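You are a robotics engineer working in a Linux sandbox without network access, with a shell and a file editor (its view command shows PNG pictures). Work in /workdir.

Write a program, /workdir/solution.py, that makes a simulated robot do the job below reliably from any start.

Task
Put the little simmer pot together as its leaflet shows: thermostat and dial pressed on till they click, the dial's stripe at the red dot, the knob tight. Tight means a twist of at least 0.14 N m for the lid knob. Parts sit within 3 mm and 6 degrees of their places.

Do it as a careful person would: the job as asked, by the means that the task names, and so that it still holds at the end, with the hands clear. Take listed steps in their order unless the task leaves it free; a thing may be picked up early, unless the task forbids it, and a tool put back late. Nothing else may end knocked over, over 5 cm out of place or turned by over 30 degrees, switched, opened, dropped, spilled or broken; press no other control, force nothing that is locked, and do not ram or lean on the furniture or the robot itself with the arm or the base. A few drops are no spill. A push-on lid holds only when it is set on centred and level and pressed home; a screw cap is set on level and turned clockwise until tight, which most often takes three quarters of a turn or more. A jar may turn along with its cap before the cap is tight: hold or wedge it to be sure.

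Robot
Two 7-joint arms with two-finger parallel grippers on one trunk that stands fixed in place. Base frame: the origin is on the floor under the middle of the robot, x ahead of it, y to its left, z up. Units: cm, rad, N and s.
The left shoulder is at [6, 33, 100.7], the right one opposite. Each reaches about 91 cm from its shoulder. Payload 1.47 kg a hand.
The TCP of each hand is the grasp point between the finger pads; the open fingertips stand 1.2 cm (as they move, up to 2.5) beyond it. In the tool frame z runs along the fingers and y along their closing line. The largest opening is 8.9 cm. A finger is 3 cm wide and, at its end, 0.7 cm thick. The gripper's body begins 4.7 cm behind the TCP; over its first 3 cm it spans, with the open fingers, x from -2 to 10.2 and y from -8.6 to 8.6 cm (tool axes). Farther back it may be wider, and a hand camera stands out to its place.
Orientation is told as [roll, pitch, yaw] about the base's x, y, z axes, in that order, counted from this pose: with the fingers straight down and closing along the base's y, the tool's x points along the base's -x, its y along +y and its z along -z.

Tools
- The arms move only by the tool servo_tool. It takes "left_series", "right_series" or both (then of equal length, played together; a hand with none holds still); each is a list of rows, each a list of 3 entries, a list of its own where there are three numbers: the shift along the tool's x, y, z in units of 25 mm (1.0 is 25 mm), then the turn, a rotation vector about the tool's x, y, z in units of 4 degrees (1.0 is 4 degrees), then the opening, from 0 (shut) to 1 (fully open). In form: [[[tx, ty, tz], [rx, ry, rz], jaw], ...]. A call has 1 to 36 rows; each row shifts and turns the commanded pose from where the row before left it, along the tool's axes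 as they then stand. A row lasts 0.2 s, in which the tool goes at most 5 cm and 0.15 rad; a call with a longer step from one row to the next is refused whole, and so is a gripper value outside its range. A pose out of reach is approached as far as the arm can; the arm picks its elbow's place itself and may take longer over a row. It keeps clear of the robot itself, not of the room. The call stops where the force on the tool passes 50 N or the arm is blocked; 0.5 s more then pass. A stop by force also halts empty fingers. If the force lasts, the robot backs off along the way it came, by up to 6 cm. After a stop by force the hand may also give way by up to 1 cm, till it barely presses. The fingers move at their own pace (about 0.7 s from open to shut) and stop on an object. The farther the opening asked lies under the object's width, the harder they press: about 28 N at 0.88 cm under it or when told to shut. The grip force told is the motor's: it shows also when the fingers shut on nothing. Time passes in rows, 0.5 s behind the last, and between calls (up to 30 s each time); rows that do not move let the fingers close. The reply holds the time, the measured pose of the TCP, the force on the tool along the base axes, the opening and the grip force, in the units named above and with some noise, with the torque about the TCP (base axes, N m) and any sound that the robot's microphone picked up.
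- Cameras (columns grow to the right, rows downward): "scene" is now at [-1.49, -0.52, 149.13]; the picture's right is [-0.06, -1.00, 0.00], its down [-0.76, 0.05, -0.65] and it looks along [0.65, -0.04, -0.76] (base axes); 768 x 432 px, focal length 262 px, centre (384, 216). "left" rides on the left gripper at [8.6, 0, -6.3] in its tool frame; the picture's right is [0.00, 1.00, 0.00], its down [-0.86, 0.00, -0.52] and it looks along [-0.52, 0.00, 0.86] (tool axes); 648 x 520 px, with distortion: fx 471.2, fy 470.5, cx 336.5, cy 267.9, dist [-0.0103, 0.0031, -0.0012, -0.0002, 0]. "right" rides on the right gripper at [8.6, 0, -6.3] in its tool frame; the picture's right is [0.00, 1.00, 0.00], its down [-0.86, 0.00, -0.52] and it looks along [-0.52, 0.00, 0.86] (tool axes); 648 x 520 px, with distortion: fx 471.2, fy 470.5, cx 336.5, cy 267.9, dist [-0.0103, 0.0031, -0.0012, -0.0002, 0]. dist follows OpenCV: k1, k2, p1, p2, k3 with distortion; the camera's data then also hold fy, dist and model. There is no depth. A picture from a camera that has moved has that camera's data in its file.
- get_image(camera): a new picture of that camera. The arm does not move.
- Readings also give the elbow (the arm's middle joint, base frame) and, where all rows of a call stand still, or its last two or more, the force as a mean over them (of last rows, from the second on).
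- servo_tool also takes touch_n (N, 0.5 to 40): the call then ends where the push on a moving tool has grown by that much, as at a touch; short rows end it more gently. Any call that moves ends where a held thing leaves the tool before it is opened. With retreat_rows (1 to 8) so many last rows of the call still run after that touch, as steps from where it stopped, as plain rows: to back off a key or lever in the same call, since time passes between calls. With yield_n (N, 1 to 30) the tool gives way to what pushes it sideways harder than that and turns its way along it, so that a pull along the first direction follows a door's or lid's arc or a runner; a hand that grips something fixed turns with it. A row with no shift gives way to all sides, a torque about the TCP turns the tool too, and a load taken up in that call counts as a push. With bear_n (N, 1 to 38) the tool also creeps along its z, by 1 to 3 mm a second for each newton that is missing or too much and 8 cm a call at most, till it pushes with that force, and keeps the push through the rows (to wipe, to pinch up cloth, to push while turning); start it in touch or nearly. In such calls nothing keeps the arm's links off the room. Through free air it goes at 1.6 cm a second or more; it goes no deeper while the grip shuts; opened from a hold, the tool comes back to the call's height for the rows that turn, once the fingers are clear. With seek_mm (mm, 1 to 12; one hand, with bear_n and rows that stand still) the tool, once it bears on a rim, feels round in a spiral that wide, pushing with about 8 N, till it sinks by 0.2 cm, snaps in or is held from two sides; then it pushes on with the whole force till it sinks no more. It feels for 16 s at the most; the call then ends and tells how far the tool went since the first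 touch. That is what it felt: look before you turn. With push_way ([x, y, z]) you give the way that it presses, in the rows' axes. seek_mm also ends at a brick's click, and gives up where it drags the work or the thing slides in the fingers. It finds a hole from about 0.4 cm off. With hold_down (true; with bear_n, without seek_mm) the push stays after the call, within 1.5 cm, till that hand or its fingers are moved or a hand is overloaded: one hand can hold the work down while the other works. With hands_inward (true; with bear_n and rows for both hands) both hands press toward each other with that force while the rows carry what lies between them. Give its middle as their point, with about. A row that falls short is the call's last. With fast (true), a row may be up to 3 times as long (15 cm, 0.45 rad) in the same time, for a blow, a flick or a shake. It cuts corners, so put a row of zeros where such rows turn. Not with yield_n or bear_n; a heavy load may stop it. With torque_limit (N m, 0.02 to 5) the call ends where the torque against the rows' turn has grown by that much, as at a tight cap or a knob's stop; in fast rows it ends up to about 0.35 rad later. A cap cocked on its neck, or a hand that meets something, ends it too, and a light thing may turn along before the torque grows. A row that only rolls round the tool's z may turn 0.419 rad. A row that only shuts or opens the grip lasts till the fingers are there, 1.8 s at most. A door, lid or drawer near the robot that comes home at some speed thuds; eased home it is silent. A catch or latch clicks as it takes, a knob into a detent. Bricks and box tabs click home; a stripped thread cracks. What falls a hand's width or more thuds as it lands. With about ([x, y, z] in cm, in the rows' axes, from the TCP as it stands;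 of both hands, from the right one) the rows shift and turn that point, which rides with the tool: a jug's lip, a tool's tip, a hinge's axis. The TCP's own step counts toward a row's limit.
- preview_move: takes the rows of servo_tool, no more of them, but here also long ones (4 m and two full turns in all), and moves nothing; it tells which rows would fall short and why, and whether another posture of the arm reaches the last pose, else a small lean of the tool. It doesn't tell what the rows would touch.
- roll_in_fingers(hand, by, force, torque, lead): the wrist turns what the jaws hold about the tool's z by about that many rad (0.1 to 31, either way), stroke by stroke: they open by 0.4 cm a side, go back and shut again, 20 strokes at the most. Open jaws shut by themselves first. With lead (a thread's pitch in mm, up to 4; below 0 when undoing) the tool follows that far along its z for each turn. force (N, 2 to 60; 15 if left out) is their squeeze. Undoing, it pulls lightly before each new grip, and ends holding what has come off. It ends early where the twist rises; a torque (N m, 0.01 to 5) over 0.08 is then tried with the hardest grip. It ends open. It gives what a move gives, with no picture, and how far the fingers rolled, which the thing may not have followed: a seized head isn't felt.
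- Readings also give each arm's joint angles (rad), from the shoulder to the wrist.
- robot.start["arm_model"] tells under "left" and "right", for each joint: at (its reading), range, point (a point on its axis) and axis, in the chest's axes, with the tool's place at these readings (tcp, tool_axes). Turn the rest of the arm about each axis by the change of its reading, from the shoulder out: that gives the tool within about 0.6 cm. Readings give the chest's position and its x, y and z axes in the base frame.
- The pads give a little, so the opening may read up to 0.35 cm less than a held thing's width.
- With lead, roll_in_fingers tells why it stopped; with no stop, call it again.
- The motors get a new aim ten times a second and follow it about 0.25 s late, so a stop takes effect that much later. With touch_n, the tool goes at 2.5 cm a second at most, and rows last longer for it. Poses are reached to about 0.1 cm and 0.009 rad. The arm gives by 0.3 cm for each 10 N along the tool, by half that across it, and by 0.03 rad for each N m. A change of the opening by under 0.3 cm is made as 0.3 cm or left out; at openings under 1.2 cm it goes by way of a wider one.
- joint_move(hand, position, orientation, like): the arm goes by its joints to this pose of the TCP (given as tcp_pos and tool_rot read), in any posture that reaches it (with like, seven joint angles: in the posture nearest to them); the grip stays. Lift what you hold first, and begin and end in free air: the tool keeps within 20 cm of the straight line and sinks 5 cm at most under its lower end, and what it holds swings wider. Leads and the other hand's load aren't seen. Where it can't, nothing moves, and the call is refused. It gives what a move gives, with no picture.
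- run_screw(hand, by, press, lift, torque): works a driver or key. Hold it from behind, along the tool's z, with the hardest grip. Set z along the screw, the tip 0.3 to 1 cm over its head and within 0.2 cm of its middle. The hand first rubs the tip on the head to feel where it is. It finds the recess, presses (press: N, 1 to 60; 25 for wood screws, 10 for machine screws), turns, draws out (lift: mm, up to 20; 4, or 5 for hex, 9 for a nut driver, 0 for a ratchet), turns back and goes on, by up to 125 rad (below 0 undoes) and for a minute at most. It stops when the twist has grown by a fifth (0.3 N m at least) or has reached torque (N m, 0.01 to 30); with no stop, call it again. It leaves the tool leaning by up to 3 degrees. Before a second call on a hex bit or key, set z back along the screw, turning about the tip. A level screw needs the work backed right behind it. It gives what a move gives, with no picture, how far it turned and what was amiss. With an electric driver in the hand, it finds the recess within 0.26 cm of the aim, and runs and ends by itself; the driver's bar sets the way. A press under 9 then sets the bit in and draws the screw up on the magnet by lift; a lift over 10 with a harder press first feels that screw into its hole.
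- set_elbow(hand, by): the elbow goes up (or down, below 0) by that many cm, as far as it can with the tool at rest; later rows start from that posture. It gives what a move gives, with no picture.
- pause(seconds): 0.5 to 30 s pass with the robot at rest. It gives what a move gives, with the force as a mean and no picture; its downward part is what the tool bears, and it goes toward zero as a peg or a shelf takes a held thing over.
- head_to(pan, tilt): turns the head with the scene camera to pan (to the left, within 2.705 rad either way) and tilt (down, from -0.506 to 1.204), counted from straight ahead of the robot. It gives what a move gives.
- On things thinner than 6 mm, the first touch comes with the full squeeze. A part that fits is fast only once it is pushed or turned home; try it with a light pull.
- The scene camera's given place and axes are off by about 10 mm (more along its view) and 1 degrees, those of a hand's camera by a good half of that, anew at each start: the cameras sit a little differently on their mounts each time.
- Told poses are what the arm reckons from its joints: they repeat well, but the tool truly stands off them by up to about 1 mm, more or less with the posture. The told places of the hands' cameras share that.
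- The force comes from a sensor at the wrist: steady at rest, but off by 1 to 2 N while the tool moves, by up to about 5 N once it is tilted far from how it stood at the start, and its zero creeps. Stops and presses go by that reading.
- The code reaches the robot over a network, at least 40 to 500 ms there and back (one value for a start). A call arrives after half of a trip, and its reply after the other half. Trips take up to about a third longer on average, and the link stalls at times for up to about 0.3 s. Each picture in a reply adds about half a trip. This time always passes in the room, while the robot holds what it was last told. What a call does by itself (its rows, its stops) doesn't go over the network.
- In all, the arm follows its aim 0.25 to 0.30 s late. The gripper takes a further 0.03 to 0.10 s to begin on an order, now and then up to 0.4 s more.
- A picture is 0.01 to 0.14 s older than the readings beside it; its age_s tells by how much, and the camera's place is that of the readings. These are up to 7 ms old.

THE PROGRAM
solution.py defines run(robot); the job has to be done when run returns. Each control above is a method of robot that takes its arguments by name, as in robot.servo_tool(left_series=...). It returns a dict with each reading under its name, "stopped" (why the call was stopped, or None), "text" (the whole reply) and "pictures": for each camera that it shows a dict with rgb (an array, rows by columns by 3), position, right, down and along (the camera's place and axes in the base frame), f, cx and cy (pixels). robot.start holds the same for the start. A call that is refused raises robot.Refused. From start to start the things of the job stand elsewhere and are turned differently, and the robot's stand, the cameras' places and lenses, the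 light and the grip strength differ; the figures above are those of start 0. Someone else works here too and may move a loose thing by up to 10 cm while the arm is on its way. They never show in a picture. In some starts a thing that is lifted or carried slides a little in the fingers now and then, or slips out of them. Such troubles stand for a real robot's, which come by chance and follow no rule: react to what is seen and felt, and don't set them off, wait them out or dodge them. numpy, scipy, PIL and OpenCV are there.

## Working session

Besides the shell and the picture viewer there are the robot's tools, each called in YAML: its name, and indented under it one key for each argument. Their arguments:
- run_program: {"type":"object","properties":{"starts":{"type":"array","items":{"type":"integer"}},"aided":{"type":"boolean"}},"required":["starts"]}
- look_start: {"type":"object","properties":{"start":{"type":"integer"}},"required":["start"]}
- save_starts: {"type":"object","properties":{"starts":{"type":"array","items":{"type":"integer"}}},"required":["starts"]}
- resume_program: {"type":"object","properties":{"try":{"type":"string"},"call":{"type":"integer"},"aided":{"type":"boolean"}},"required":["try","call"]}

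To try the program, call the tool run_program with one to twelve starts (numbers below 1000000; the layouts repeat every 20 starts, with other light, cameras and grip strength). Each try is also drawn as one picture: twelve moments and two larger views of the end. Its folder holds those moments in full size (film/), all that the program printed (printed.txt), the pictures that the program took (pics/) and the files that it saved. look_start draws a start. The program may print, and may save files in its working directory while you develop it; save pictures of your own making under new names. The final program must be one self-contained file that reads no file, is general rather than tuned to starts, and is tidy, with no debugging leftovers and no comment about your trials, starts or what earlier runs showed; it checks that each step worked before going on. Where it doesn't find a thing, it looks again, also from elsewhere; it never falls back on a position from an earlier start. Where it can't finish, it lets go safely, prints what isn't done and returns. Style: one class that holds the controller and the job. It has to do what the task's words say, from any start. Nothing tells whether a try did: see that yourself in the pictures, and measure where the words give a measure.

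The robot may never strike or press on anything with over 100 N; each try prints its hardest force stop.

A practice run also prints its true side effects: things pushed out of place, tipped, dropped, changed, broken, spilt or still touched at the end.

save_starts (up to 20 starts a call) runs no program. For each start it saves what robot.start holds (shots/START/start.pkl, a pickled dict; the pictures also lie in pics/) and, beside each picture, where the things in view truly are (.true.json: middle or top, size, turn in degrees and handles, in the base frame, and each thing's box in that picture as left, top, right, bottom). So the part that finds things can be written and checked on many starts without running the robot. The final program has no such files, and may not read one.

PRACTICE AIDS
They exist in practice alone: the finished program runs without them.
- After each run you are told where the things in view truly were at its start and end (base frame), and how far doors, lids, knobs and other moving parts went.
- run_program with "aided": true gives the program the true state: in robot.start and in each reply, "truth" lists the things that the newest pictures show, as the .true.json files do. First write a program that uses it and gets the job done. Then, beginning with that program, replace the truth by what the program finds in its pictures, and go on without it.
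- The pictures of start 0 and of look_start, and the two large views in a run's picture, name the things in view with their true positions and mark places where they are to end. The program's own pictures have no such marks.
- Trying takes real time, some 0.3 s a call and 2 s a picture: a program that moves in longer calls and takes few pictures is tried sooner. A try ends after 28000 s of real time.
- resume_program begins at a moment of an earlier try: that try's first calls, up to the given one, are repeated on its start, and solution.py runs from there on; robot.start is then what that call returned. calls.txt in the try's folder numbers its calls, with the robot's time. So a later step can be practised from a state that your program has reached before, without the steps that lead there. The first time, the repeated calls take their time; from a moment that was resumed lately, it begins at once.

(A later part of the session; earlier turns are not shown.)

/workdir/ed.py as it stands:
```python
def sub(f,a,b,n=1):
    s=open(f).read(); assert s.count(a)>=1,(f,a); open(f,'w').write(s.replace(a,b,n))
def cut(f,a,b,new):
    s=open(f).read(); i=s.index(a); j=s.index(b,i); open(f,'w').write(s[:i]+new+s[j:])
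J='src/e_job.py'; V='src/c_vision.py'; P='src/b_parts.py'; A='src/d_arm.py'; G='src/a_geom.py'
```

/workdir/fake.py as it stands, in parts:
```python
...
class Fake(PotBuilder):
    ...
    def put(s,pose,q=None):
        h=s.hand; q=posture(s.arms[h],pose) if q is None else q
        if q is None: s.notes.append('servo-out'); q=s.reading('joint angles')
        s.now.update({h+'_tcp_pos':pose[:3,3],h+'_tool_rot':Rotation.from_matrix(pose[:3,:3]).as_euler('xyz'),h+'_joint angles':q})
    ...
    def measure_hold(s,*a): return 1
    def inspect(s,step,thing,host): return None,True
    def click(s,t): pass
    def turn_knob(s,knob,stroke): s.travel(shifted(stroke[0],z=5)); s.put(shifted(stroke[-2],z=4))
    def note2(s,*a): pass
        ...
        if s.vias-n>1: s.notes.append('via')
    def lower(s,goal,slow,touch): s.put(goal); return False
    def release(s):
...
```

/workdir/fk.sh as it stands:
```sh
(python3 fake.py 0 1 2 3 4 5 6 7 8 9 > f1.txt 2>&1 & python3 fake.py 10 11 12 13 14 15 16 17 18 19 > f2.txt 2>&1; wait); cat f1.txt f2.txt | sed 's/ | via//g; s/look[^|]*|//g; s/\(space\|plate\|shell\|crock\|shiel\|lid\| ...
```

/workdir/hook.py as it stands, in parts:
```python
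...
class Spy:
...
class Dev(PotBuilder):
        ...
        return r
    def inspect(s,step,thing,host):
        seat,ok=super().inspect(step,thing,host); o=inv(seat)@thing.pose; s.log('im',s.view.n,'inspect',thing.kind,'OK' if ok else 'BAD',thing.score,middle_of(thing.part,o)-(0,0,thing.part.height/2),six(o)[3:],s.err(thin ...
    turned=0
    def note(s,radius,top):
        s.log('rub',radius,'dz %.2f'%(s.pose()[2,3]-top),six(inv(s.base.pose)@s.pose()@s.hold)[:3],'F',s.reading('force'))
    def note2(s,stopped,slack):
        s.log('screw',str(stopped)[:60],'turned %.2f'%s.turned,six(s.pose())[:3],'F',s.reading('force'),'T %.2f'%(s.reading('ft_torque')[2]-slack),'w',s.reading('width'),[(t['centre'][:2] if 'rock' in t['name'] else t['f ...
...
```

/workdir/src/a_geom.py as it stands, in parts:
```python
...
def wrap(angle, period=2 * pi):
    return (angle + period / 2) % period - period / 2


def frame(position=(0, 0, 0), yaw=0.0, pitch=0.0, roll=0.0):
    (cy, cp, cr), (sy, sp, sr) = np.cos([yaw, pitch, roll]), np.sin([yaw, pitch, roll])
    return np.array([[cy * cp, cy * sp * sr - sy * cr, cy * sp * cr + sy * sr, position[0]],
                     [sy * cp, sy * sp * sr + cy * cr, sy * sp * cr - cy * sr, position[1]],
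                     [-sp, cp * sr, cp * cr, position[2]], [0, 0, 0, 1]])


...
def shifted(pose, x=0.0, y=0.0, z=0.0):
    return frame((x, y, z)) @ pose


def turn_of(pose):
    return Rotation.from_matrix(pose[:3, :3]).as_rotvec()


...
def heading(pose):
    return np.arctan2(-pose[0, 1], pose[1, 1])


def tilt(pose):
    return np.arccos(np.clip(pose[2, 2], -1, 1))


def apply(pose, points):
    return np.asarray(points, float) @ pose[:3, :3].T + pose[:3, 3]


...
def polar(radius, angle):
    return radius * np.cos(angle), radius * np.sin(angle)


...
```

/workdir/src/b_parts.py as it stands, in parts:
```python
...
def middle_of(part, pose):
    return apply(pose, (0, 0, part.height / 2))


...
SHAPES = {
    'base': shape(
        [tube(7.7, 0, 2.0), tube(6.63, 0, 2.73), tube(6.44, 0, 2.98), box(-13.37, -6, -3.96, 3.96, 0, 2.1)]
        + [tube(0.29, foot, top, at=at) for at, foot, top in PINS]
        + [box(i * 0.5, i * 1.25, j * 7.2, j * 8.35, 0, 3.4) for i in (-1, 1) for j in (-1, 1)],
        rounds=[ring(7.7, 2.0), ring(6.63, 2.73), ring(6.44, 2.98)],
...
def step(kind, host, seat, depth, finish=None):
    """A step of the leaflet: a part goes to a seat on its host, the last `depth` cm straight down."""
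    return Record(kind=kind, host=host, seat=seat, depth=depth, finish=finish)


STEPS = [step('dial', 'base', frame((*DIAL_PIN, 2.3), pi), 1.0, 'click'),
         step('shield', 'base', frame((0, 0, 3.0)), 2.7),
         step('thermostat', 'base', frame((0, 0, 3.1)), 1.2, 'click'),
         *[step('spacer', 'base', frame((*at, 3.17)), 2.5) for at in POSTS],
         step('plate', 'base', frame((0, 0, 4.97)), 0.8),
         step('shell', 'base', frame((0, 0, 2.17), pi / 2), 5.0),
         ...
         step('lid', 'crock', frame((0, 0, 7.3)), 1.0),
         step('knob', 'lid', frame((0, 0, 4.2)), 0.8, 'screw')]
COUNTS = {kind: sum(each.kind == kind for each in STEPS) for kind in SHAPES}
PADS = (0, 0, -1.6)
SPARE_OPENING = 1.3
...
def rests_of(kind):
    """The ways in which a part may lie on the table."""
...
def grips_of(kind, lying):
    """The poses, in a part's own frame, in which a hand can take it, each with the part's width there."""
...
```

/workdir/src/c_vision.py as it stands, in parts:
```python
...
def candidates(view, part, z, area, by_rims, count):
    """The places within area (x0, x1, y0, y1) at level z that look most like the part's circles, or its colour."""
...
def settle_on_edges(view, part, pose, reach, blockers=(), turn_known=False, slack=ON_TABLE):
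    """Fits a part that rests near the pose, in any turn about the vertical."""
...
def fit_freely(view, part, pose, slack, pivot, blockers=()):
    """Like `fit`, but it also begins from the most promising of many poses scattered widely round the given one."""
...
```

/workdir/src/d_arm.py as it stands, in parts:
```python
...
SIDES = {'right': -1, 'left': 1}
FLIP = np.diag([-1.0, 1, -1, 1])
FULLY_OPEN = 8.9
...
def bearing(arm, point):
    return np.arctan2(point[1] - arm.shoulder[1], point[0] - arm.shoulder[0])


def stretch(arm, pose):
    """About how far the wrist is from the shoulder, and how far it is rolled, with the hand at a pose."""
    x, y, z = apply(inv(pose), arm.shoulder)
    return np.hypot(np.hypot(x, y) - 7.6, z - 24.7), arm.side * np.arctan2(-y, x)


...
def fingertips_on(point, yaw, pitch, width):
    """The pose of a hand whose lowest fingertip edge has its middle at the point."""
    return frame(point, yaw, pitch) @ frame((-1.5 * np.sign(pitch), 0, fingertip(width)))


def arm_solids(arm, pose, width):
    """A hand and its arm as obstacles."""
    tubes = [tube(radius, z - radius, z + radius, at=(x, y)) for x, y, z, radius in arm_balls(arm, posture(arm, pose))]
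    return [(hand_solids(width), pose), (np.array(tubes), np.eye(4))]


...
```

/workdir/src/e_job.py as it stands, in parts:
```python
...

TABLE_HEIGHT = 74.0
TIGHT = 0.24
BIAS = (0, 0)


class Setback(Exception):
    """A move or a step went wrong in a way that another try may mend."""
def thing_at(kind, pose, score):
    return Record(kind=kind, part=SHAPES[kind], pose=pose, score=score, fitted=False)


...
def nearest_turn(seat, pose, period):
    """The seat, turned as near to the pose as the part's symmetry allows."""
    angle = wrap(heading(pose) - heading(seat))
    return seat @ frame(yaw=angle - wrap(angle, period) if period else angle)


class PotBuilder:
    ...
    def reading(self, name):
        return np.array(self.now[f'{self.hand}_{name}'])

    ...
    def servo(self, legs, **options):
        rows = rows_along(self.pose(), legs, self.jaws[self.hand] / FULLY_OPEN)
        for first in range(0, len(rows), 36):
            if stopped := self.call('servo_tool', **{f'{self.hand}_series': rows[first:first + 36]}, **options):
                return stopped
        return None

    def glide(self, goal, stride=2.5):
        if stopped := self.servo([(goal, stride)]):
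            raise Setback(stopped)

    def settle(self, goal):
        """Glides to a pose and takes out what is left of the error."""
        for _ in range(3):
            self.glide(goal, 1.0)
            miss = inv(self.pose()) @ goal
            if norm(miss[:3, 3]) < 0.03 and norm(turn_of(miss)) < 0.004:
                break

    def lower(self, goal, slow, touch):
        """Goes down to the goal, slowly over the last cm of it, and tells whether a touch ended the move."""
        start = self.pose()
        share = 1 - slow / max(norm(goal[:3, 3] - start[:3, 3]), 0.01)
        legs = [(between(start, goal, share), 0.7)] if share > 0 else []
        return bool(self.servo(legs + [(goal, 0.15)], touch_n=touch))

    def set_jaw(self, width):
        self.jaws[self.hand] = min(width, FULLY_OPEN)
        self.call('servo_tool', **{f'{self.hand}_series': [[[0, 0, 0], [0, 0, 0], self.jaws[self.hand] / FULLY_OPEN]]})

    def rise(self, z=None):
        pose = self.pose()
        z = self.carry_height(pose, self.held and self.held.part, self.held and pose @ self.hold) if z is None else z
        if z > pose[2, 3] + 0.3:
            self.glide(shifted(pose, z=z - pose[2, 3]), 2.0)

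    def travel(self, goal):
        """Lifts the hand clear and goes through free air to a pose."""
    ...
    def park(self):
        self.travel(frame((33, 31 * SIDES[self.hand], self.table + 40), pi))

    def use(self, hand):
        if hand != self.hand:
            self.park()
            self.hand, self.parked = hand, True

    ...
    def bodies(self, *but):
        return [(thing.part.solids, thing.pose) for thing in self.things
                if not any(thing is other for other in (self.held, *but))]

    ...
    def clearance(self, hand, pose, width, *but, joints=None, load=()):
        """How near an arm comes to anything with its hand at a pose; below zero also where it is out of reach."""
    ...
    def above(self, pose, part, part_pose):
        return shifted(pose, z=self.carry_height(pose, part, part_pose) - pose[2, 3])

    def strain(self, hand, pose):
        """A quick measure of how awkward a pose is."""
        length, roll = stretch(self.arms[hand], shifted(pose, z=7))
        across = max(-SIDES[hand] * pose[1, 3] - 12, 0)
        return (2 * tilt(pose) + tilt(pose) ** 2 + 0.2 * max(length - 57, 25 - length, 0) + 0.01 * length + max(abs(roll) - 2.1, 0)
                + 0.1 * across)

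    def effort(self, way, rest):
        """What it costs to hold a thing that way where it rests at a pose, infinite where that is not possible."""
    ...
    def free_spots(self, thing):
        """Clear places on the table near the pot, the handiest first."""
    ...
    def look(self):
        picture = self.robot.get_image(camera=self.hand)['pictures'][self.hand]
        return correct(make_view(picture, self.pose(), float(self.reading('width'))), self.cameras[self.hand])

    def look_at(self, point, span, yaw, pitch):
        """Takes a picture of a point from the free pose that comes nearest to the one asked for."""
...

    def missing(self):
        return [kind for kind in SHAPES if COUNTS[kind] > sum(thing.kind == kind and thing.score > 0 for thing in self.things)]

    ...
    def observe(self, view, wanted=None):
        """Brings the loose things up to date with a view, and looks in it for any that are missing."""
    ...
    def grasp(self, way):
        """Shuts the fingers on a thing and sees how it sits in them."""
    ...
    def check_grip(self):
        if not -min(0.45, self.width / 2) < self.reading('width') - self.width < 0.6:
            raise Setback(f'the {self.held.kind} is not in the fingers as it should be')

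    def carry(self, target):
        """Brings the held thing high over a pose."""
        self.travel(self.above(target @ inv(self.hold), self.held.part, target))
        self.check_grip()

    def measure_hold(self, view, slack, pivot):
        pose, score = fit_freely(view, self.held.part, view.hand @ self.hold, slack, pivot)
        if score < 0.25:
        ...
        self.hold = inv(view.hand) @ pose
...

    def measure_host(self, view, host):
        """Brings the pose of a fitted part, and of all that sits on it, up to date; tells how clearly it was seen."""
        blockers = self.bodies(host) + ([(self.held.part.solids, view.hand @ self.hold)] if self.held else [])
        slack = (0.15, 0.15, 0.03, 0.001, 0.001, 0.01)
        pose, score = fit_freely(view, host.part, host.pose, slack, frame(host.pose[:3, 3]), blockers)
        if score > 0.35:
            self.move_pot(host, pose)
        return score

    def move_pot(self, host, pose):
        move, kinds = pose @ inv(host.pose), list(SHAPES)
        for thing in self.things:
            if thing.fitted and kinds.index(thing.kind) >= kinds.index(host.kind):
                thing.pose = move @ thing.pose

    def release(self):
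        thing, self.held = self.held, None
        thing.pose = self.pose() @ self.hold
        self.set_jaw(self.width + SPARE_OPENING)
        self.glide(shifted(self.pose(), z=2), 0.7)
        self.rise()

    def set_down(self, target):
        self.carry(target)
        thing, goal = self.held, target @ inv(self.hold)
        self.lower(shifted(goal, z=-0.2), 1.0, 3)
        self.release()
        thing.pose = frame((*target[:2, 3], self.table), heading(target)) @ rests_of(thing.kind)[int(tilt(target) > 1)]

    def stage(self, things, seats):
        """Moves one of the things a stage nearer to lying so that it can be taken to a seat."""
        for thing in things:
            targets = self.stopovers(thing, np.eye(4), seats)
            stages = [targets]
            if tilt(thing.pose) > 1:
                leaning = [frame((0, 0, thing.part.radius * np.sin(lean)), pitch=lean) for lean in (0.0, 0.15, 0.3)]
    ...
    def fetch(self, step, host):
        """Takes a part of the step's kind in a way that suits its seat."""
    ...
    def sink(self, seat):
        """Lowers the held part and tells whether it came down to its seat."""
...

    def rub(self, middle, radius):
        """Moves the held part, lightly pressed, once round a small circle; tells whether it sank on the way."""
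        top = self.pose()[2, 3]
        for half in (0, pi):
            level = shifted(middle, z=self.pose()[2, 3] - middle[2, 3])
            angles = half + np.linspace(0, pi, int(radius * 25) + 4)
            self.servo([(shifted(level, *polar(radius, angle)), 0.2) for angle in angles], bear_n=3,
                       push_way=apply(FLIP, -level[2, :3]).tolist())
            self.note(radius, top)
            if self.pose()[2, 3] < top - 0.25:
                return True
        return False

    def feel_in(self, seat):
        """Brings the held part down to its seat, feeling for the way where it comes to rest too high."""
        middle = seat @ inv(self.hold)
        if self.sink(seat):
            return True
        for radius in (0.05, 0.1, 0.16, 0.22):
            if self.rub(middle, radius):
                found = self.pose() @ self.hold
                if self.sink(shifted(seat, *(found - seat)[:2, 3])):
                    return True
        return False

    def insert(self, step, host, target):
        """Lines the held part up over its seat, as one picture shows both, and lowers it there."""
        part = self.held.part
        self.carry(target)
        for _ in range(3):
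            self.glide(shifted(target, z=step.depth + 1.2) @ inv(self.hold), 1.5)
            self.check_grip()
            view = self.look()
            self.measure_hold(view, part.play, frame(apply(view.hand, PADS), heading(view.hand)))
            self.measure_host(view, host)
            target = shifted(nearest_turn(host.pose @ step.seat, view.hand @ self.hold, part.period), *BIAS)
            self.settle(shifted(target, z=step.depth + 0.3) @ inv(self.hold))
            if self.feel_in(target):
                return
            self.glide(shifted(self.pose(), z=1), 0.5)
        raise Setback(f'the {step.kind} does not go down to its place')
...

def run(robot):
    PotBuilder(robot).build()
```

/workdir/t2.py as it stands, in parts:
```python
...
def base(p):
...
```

```bash
cd /workdir && grep -h " host " runs/01[45]*/printed.txt | awk '{k=$6; s=$7; n[k]++; if(!(k in m)||s<m[k])m[k]=s; if(s<0.45) print FILENAME,$4,k,substr(s,1,4)}' | sort | awk '{c[$2]=c[$2]" "$3} END{for(k in c)print k,c[k]}'; python3 - <<'E'
from ed import *
cut(J,"    def measure_host(self","    def release(self",'''    def measure_host(self, view, host):
        """Brings the pose of a fitted part, and of all that sits on it, up to date; tells how clearly it was seen."""
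        blockers = self.bodies(host) + self.bracing
        if self.held:
            blockers.append((self.held.part.solids, view.hand @ self.hold))
        pose = frame((*host.pose[:2, 3], self.table + host.level), heading(host.pose))
        pose, score = fit_freely(view, host.part, pose, HOST_SLACK, frame(pose[:3, 3]), blockers)
        if score > 0.35:
            self.move_pot(host, frame(pose[:3, 3], heading(pose) if host.part.period else heading(host.pose)))
        return score

    def move_pot(self, host, pose):
        """Moves a fitted part and all that was fitted after it."""
        move, kinds = pose @ inv(host.pose), list(SHAPES)
        for thing in self.things:
            if thing.fitted and kinds.index(thing.kind) >= kinds.index(host.kind):
                thing.pose = move @ thing.pose

    def find_pot(self):
        """Looks for the pot anew, in case someone has moved it."""
        base, (x, y, _) = self.base, self.base.pose[:3, 3]
        top = self.fitted('crock') or self.fitted('shell') or base
        view = self.look_at(middle_of(top.part, top.pose), 38, bearing(self.arms[self.hand], (x, y)) + SIDES[self.hand] * 2, 0.2)
        places = candidates(view, top.part, top.pose[2, 3] + top.part.rim_z, (x - 13, x + 13, y - 13, y + 13), True, 3)
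        finds = []
        for place in places:
            shift = frame((place[0] - x, place[1] - y, 0))
            blockers = [(thing.part.solids, shift @ thing.pose) for thing in self.things if thing.fitted and thing is not base]
            finds.append(settle_on_edges(view, base.part, shift @ base.pose, 0.6, blockers))
        pose, score = max(finds, key=lambda pair: pair[1], default=(None, 0))
        if score > base.part.least:
            self.move_pot(base, pose)
        self.observe(view)

''')
sub(J,"    def missing(self):","""    def fitted(self, kind):
        return next((thing for thing in self.things if thing.kind == kind and thing.fitted), None)

    def missing(self):""")
sub(J,"score=score, fitted=False)","score=score, fitted=False, level=0.0)")
sub(J,"TIGHT = 0.24\nBIAS = (0, 0)\n","""TIGHT, TIGHT_ENOUGH = 0.2, 0.165
GIVE = np.array((0.015, 0.015, 0.028))
HOST_SLACK = (0.2, 0.2, 0.03, 0.001, 0.001, 0.012)
""")
sub(J,"    def set_jaw(self",'''    def press(self, force):
        """Shifts the hand so that the force on it comes nearer to the one given."""
        self.glide(shifted(self.pose(), *np.clip((self.reading('force') - force) * GIVE, -0.25, 0.25)), 0.15)

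    def set_jaw(self''')
cut(J,"    def rub(self","def run(robot)",'''    def rub(self, middle, radius):
        """Rubs the held part lightly round a small circle, twisting it to and fro; tells whether it sank."""
        top = self.pose()[2, 3]
        for half in (0, pi):
            level = shifted(middle, z=self.pose()[2, 3] - middle[2, 3])
            legs = [(shifted(level, *polar(radius, angle)) @ frame(yaw=radius / 8 * np.sin(3 * angle)) @ inv(self.hold), 0.2)
                    for angle in half + np.linspace(0, pi, int(radius * 30) + 6)]
            legs = [(shifted(pose, z=self.pose()[2, 3] - pose[2, 3]), stride) for pose, stride in legs]
            self.servo(legs, bear_n=2.5, push_way=apply(FLIP, -self.pose()[2, :3]).tolist())
            self.note(radius, top)
            if self.pose()[2, 3] < top - 0.25:
                return True
        return False

    def feel_in(self, seat):
        """Brings the held part down to its seat, feeling for the way where it comes to rest too high."""
        if self.sink(seat):
            return True
        for radius in (0.05, 0.1, 0.16, 0.22):
            if self.rub(seat, radius):
                found = self.pose() @ self.hold
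                if self.sink(frame((*found[:2, 3], seat[2, 3]), heading(found))):
                    return True
        return False

    def insert(self, step, host, target):
        """Lines the held part up over its seat, as one picture shows both, and lowers it there."""
        part = self.held.part
        self.carry(target)
        for _ in range(3):
            self.glide(shifted(target, z=step.depth + 1.2) @ inv(self.hold), 1.5)
            self.check_grip()
            view = self.look()
            self.measure_hold(view, part.play, frame(apply(view.hand, PADS), heading(view.hand)))
            if self.measure_host(view, host) < 0.3 and not self.setbacks:
                raise Setback('the pot is not seen where it stood')
            target = nearest_turn(host.pose @ step.seat, view.hand @ self.hold, part.period)
            self.settle(shifted(target, z=step.depth + 0.3) @ inv(self.hold))
            if self.feel_in(target):
                return
            self.glide(shifted(self.pose(), z=1), 0.5)
        raise Setback(f'the {step.kind} does not go down to its place')

    def inspect(self, step, thing):
        """Looks at a part that was let go on the pot; returns its seat and whether it sits there."""
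        part, host, hand = thing.part, self.fitted(step.host), self.pose()
        slack = (0.2, 0.2, 0.08, 0.04, 0.04, 0.05 if part.radius < 3 else 0.02)
        for turn in (0, 0.8, -0.8):
            view = self.look_at(middle_of(part, thing.pose), 15 + 1.5 * part.radius, heading(hand) + turn,
                                max(-np.arcsin(hand[2, 0]), 0))
            self.measure_host(view, host)
            seat = nearest_turn(host.pose @ step.seat, thing.pose, part.period)
            pose, thing.score = fit_freely(view, part, seat, slack, frame(middle_of(part, seat)), self.bodies(thing))
            if thing.score > 0.35:
                thing.pose, off = pose, inv(seat) @ pose
                level = tilt(off) < (0.15 if part.radius < 3 else 0.05) and off[2, 3] < 0.3
                turned = part.period and abs(heading(off)) > 0.065
                return seat, level and not turned and norm(middle_of(part, off)[:2]) < 0.17
        thing.score = 0
        raise Setback(f'the {thing.kind} is not seen in its place')

    def adjust(self, way, seat):
        """Takes hold of a part that sits a little off, and slides it to its seat."""
        self.grasp(way)
        high = max((self.pose() @ self.hold)[2, 3] - seat[2, 3], 0)
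        self.servo([(shifted(seat, z=high + 0.05) @ inv(self.hold), 0.1)], touch_n=6)
        self.feel_in(seat)
        self.release()

    # ------------------------------------------------------------------------------------------ steps

    def place(self, step):
        """Brings a part to its seat and sees that it sits there."""
        host = self.fitted(step.host)
        way = self.fetch(step, host)
        thing, self.sounds = way.thing, []
        self.insert(step, host, way.target)
        self.release()
        for tries_left in (3, 2, 1, 0):
            seat, seated = self.inspect(step, thing)
            if seated:
                thing.pose = frame((*thing.pose[:2, 3], seat[2, 3]), heading(thing.pose))
                thing.fitted, thing.level = True, host.level + step.seat[2, 3]
                return
            if tries_left:
                self.adjust(way, seat)
        raise Setback(f'the {step.kind} does not stay in its place')

    def click(self, step):
        """Presses on a part with the shut fingers till it is heard to snap home."""
        thing = self.fitted(step.kind)
        if self.setbacks:
            self.inspect(step, thing)
        top = apply(thing.pose, (0, 0, thing.part.height))
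        goals = [fingertips_on(top, yaw, pitch, 0) for yaw in TURNS for pitch in (0, 0.2, 0.4)]
        goals = [goal for goal in goals if self.clearance(self.hand, shifted(goal, z=0.5), 0, thing) > 0.8
                 and self.clearance(self.hand, self.above(goal, None, None), 0) > 0.8]
        if not goals:
            raise Setback(f'no way to press on the {thing.kind}')
        goal = min(goals, key=lambda each: self.strain(self.hand, each) + 0.2 * norm(turn_of(inv(self.pose()) @ each)))
        self.set_jaw(0)
        self.travel(self.above(goal, None, None))
        slack = self.reading('force')
        self.lower(shifted(goal, z=-0.4), 1.0, 3)
        for force in (8, 13, 18, 22, 26, 30, 34, 38):
            if self.sounds[-1:] != ['snap']:
                self.press(slack + (0, 0, force))
        self.glide(shifted(self.pose(), z=3), 0.7)
        self.set_jaw(3)
        if self.sounds[-1:] != ['snap']:
            raise Setback(f'the {thing.kind} did not click')

    def longest_stroke(self, hand, knob):
        """How well a hand can turn the knob, and the poses of its stroke in clockwise order."""
        arm, strokes = self.arms[hand], [(-np.inf, [])]
        for grip, width in grips_of(knob.kind, False):
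            if abs(heading(grip)) < 0.01 and grip[2, 0] <= 0:
                run = []
                for pose in [frame(knob.pose[:3, 3], bearing(arm, knob.pose[:3, 3]) + pi - yaw) @ grip for yaw in (*TURNS, 2 * pi)]:
                    free = abs(stretch(arm, pose)[1]) < 2.4 and all(
                        self.clearance(hand, shifted(pose, z=z), width + SPARE_OPENING, knob) > 0.8 for z in (0, 5))
                    run = (run + [pose])[-12:] if free else []
                    if len(run) > 4:
                        strokes.append((min(len(run), 8) + 0.1 * len(run) - 8 * tilt(grip), run))
        return max(strokes, key=lambda pair: pair[0])

    def plan_screwing(self, knob, lid):
        """A hand and its pose to hold the lid still, and the other hand with its stroke."""
        plans, rim = [], apply(lid.pose, (0, 0, 0.93))
        poses = [fingertips_on(rim + (*polar(-3.5, yaw), 0), yaw, -lean, FULLY_OPEN)
                 for yaw in TURNS for lean in (1.1, 1.25, 1.4)]
        for holder, turner in (SIDES, reversed(SIDES)):
            free = [pose for pose in poses if self.clearance(holder, pose, FULLY_OPEN, lid) > 0.3
                    and self.clearance(holder, self.above(pose, None, None), FULLY_OPEN) > 1]
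            for pose in sorted(free, key=lambda each: self.strain(holder, each) - 4 * tilt(each))[:8]:
                self.bracing = arm_solids(self.arms[holder], pose, FULLY_OPEN)
                worth, stroke = self.longest_stroke(turner, knob)
                worth += 4 * tilt(pose) - self.strain(holder, pose) + self.setbacks * self.chance.uniform()
                plans += [(worth, holder, pose, turner, stroke)] * bool(stroke)
                self.bracing = []
        if not plans:
            raise Setback('no way to turn the knob')
        return max(plans, key=lambda each: each[0])[1:]

    def twist(self, axis, slack):
        """Turns the gripped knob on by small steps and returns the second highest twist that it takes."""
        twists = [0, 0]
        while len(twists) < 9 and sorted(twists)[-2] < TIGHT:
            self.glide(axis @ frame(yaw=-0.035) @ inv(axis) @ self.pose())
            twists.append(self.reading('ft_torque')[2] - slack)
            self.note2('step', slack)
        return sorted(twists)[-2]

    def turn_knob(self, knob, stroke):
        """Turns the knob stroke by stroke, following it where it pushes sideways, till it is tight."""
        opening, axis, twist = 2 * knob.part.radius + SPARE_OPENING, frame(knob.pose[:3, 3]), 0
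        stroke = [inv(axis) @ pose for pose in stroke]
        self.set_jaw(opening)
        self.travel(shifted(axis @ stroke[0], z=5))
        self.measure_host(self.look(), self.fitted('lid'))
        axis = frame(knob.pose[:3, 3])
        if self.lower(axis @ stroke[0], 0.5, 4):
            raise Setback('the fingers met something on their way to the knob')
        for _ in range(int(45 / (TURNS[1] * (len(stroke) - 2)))):
            self.settle(axis @ stroke[0])
            force, torque = self.reading('force'), self.reading('ft_torque')[2]
            self.set_jaw(0)
            if abs(self.reading('width') - 2 * knob.part.radius) > 0.5:
                raise Setback('the knob is not between the fingers')
            pushed = self.reading('force') - force
            legs = [(shifted(axis @ pose, z=-0.006 * k), 1) for k, pose in enumerate(stroke[1:-1])]
            stopped = self.servo(legs, torque_limit=TIGHT)
            pushed += self.reading('force') - force
            self.turned += -wrap(heading(self.pose()) - heading(stroke[0]) + 2) + 2
            self.note2(stopped, torque)
            before, twist = twist, 0
            if stopped or self.reading('ft_torque')[2] - torque > 0.09:
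                twist = self.twist(axis, torque)
            self.set_jaw(opening)
            if twist > TIGHT or min(twist, before) > TIGHT_ENOUGH:
                return
            axis = shifted(axis, *np.clip(0.35 * pushed * GIVE, -0.1, 0.1)[:2])
            nearest = np.argmin([abs(wrap(heading(pose) - heading(self.pose()))) for pose in stroke])
            self.servo([(axis @ pose, 1) for pose in stroke[nearest::-1]])
        raise Setback('the knob does not get tight')

    def screw(self, step):
        """One hand presses on the lid's rim, on either side of the knob, while the other turns the knob."""
        knob, lid = self.fitted(step.kind), self.fitted(step.host)
        holder, brace, turner, stroke = self.plan_screwing(knob, lid)
        self.use(holder)
        self.measure_host(self.look_at(middle_of(lid.part, lid.pose), 26, heading(self.pose()), 0.2), lid)
        brace = shifted(brace, *(lid.pose - seen)[:3, 3]) if False else brace
        self.set_jaw(FULLY_OPEN)
        self.travel(self.above(brace, None, None))
        self.glide(shifted(brace, z=1.5), 1.5)
        slack = self.reading('force')
        if not self.lower(shifted(brace, z=-0.6), 2.0, 3):
            raise Setback('the fingers did not meet the lid')
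        for _ in range(5):
            self.press(slack + (0, 0, 11))
        self.note2('braced', 0)
        self.hand, self.bracing = turner, arm_solids(self.arms[holder], brace, FULLY_OPEN)
        try:
            self.turn_knob(knob, stroke)
        finally:
            self.set_jaw(2 * knob.part.radius + SPARE_OPENING)
            self.glide(shifted(self.pose(), z=4), 0.7)
            self.use(holder)
            self.bracing = []
            self.glide(shifted(self.pose(), z=2), 0.5)

    def recover(self):
        """Lets go safely, lifts the hand clear and makes sure of where the pot stands."""
        if thing := self.held:
            self.set_jaw(0)
            if self.reading('width') < min(self.width / 2, 0.5):
                thing.pose = frame((*(self.pose() @ self.hold)[:2, 3], self.table))
                thing.score, self.held = 0, None
            elif norm((self.pose() @ self.hold - thing.pose)[:3, 3]) < 0.7:
                self.release()
            else:
                self.put_away()
        self.rise()
        if self.base:
            self.find_pot()

    def put_away(self):
        """Sets the held thing on the table, back in its old place if it can."""
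        thing, way = self.held, Record(thing=self.held, hand=self.hand, grip=inv(self.hold), width=self.width)
        rest = frame((0, 0, thing.pose[2, 3] - self.table) if tilt(thing.pose) > 1 else (0, 0, 0))
        rest = rests_of(thing.kind)[int(tilt(thing.pose) > 1)]
        targets = [spot @ frame(yaw=yaw) @ rest for spot in self.free_spots(thing) for yaw in TURNS]
        self.efforts = {}
        on_table = abs(thing.pose[2, 3] - self.table - rest[2, 3]) < 0.3
        self.set_down(thing.pose if on_table else min(targets, key=lambda each: self.effort(way, each)))

    def attempt(self, action, *arguments):
        """Runs an action, and again after each setback, a few times."""
        for self.setbacks in range(TRIES):
            try:
                return action(*arguments)
            except Setback as setback:
                print(setback)
                with suppress(Setback):
                    self.recover()
        raise Setback('too many setbacks')

    def build(self):
        tasks = [(name, step) for step in STEPS for name in ('place', step.finish) if name]
        with suppress(Setback):
            self.attempt(self.survey)
            while tasks:
                self.attempt(getattr(self, tasks[0][0]), tasks[0][1])
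                tasks.pop(0)
        with suppress(Setback):
            self.park()
        if tasks:
            print('Not done:', ', '.join(f'{name} the {step.kind}' for name, step in tasks))


''')
sub(J,"""        self.measure_host(self.look_at(middle_of(lid.part, lid.pose), 26, heading(self.pose()), 0.2), lid)
        brace = shifted(brace, *(lid.pose - seen)[:3, 3]) if False else brace
""","")
sub(J,"""        rest = frame((0, 0, thing.pose[2, 3] - self.table) if tilt(thing.pose) > 1 else (0, 0, 0))
""","")
sub(J,"""            level = shifted(middle, z=self.pose()[2, 3] - middle[2, 3])
            legs = [(shifted(level, *polar(radius, angle)) @ frame(yaw=radius / 8 * np.sin(3 * angle)) @ inv(self.hold), 0.2)
                    for angle in half + np.linspace(0, pi, int(radius * 30) + 6)]
            legs = [(shifted(pose, z=self.pose()[2, 3] - pose[2, 3]), stride) for pose, stride in legs]
            self.servo(legs, bear_n=2.5, push_way=apply(FLIP, -self.pose()[2, :3]).tolist())
""","""            level = shifted(seat, z=(self.pose() @ self.hold - seat)[2, 3])
            poses = [shifted(level, *polar(radius, angle)) @ frame(yaw=radius / 8 * np.sin(3 * angle))
                     for angle in half + np.linspace(0, pi, int(radius * 30) + 6)]
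            self.servo([(pose @ inv(self.hold), 0.2) for pose in poses], bear_n=2.5,
                       push_way=apply(FLIP, -self.pose()[2, :3]).tolist())
""")
sub(J,"def rub(self, middle, radius)","def rub(self, seat, radius)")
sub(J,"bearing(arm, knob.pose[:3, 3]) + pi - yaw) @ grip for yaw in (*TURNS, 2 * pi)]","bearing(arm, knob.pose[:3, 3]) - yaw) @ grip for yaw in TURNS[1:]]")
sub(J,"TABLE_HEIGHT = 74.0\n","TABLE_HEIGHT = 74.0\nTRIES = 6\n")
sub(P,"frame((0, 0, 4.2))","frame((0, 0, 4.1))")
sub('hook.py',"""    def inspect(s,step,thing,host):
        seat,ok=super().inspect(step,thing,host)""","""    def inspect(s,step,thing):
        seat,ok=super().inspect(step,thing)""")
sub('hook.py',"def run(robot):\n    Dev(Spy(robot)).build()","""def run(robot):
    d=Dev(Spy(robot)); d.build(); T=robot.get_image(camera='scene').get('truth') or []
    print('\\n'*3+'END',[(t['name'].split()[-1],t['tilt']) for t in T if t['tilt']>1]); print(' '*2500)""")
sub('fake.py',"def inspect(s,step,thing,host): return None,True","def inspect(s,step,thing): return thing.pose,True\n    def press(s,f): pass\n    def find_pot(s): pass")
sub('fake.py',"    def click(s,t): pass\n","    def click(s,t): s.sounds=['snap']; super().click(t)\n")
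sub('fake.py',"s.put(goal); return False","s.put(goal); return slow==2.0")
E
grep -n "bearing(arm, knob" src/e_job.py; sh fk.sh | cut -c1-200 | sed 's/therm[^|]*|//g'
```

```text
16  base base
17  base
18  base
19  base
20  base
21  base
24  base
25  base
26  base
27  base
28  base
29  base
32  base
37  base
54  shell
68  lid lid
78  lid
83  lid
646:                for pose in [frame(knob.pose[:3, 3], bearing(arm, knob.pose[:3, 3]) - yaw) @ grip for yaw in TURNS[1:]]:
0 47s    SCREW holder left yaw -0.00 tilt 1.10 q [ 0.7 0.34 0. 2.08 -1.93 0.66 -0.76]; n12 tilt 0.00 7.0s | servo-out
1 31s   SCREW holder right yaw 1.05 tilt 1.10 q [0.36 0.44 0. 1.94 1.89 0.64 0.83]; n9 tilt 0.15 4.8s
2 43s   SCREW holder left yaw -0.00 tilt 1.10 q [ 0.79 0.17 0. 2.31 -1.91 0.73 -0.7 ]; n12 tilt 0.00 7.9s
3 50s    SCREW holder right yaw -0.26 tilt 1.10 q [ 1.04 0.05 0. 2.47 -1.49 1.04 -0.7 ]; n12 tilt 0.00 9.0s
4 50s    SCREW holder right yaw -0.00 tilt 1.10 q [ 0.83 0.18 0. 2.3 -1.87 0.76 -0.71]; n12 tilt 0.00 8.1s
5 54s    SCREW holder left yaw -0.00 tilt 1.10 q [ 1.03 0.01 0. 2.52 -1.73 0.88 -0.69]; n12 tilt 0.00 8.2s
6 41s   SCREW holder left yaw -1.05 tilt 1.10 q [0.35 0.37 0. 2.04 1.92 0.65 0.78]; n11 tilt 0.15 5.7s
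7 35s   SCREW holder left yaw -0.00 tilt 1.10 q [ 0.89 0.14 0. 2.37 -1.82 0.8 -0.7 ]; n12 tilt 0.00 7.8s
8 25s  SCREW holder right yaw 1.05 tilt 1.10 q [0.32 0.2 0. 2.28 1.96 0.69 0.69]; n12 tilt 0.00 7.3s
9 40s   SCREW holder left yaw -0.00 tilt 1.10 q [ 0.72 0.24 0. 2.22 -1.95 0.69 -0.71]; n12 tilt 0.00 7.3s
10 46s   SCREW holder right yaw -0.00 tilt 1.10 q [ 0.9 0.03 0. 2.5 -1.84 0.81 -0.67]; n12 tilt 0.00 9.0s
11 30s   SCREW holder left yaw -0.26 tilt 1.25 q [ 0.87 0.46 0. 1.98 -2.19 0.73 -0.59]; n12 tilt 0.00 4.5s | servo-out
12 34s   SCREW holder left yaw -0.00 tilt 1.10 q [ 0.73 0.26 0. 2.19 -1.94 0.69 -0.73]; n12 tilt 0.00 7.6s
13 21s  SCREW holder left yaw -1.05 tilt 1.10 q [0.3 0.51 0. 1.84 1.79 0.67 0.9 ]; n9 tilt 0.45 2.9s
14 35s   SCREW holder right yaw 1.05 tilt 1.10 q [0.2 0.06 0. 2.46 1.88 0.78 0.67]; n12 tilt 0.00 8.5s
15 38s   SCREW holder right yaw 1.05 tilt 1.10 q [0.35 0.44 0. 1.95 1.88 0.64 0.83]; n9 tilt 0.15 4.8s | servo-out
16 43s via | servo-out |   SCREW holder left yaw -0.00 tilt 1.10 q [ 1.03 0.03 0. 2.5 -1.72 0.88 -0.69]; n12 tilt 0.00 8.9s
no clear way for the arm
no clear way for the arm
17 68s      SCREW holder left yaw -0.00 tilt 1.10 q [ 0.92 0.08 0. 2.44 -1.81 0.82 -0.69];
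18 40s    SCREW holder left yaw -0.00 tilt 1.10 q [ 0.9 0.09 0. 2.42 -1.83 0.8 -0.69]; n12 tilt 0.00 7.9s
19 32s   SCREW holder right yaw -0.00 tilt 1.10 q [ 0.84 0.04 0. 2.48 -1.9 0.77 -0.66]; n12 tilt 0.00 8.2s
```

```bash
cd /workdir && ls && wc -l src/*.py
```

```text
ba.py
bias.py
build.py
cal7.pkl
col.py
dev.py
ed.py
edges.py
exp1.py
exp2.py
exp3.py
f1.txt
f2.txt
fa.py
fake.py
fk.sh
gather.py
geo.py
hook.py
ik.py
lib0.py
lib1.py
mont.py
mounts.pkl
pics
pk.py
rows.pkl
runs
shots
show.sh
solution.py
src
start0
t1.py
t10.py
t11.py
t12.py
t13.py
t14.py
t2.py
t3.py
t4.py
t5.py
t6.py
t7.py
t8.py
t9.py
tune.py
v
x1.py
  164 src/a_geom.py
  176 src/b_parts.py
  318 src/c_vision.py
  111 src/d_arm.py
  787 src/e_job.py
 1556 total
```

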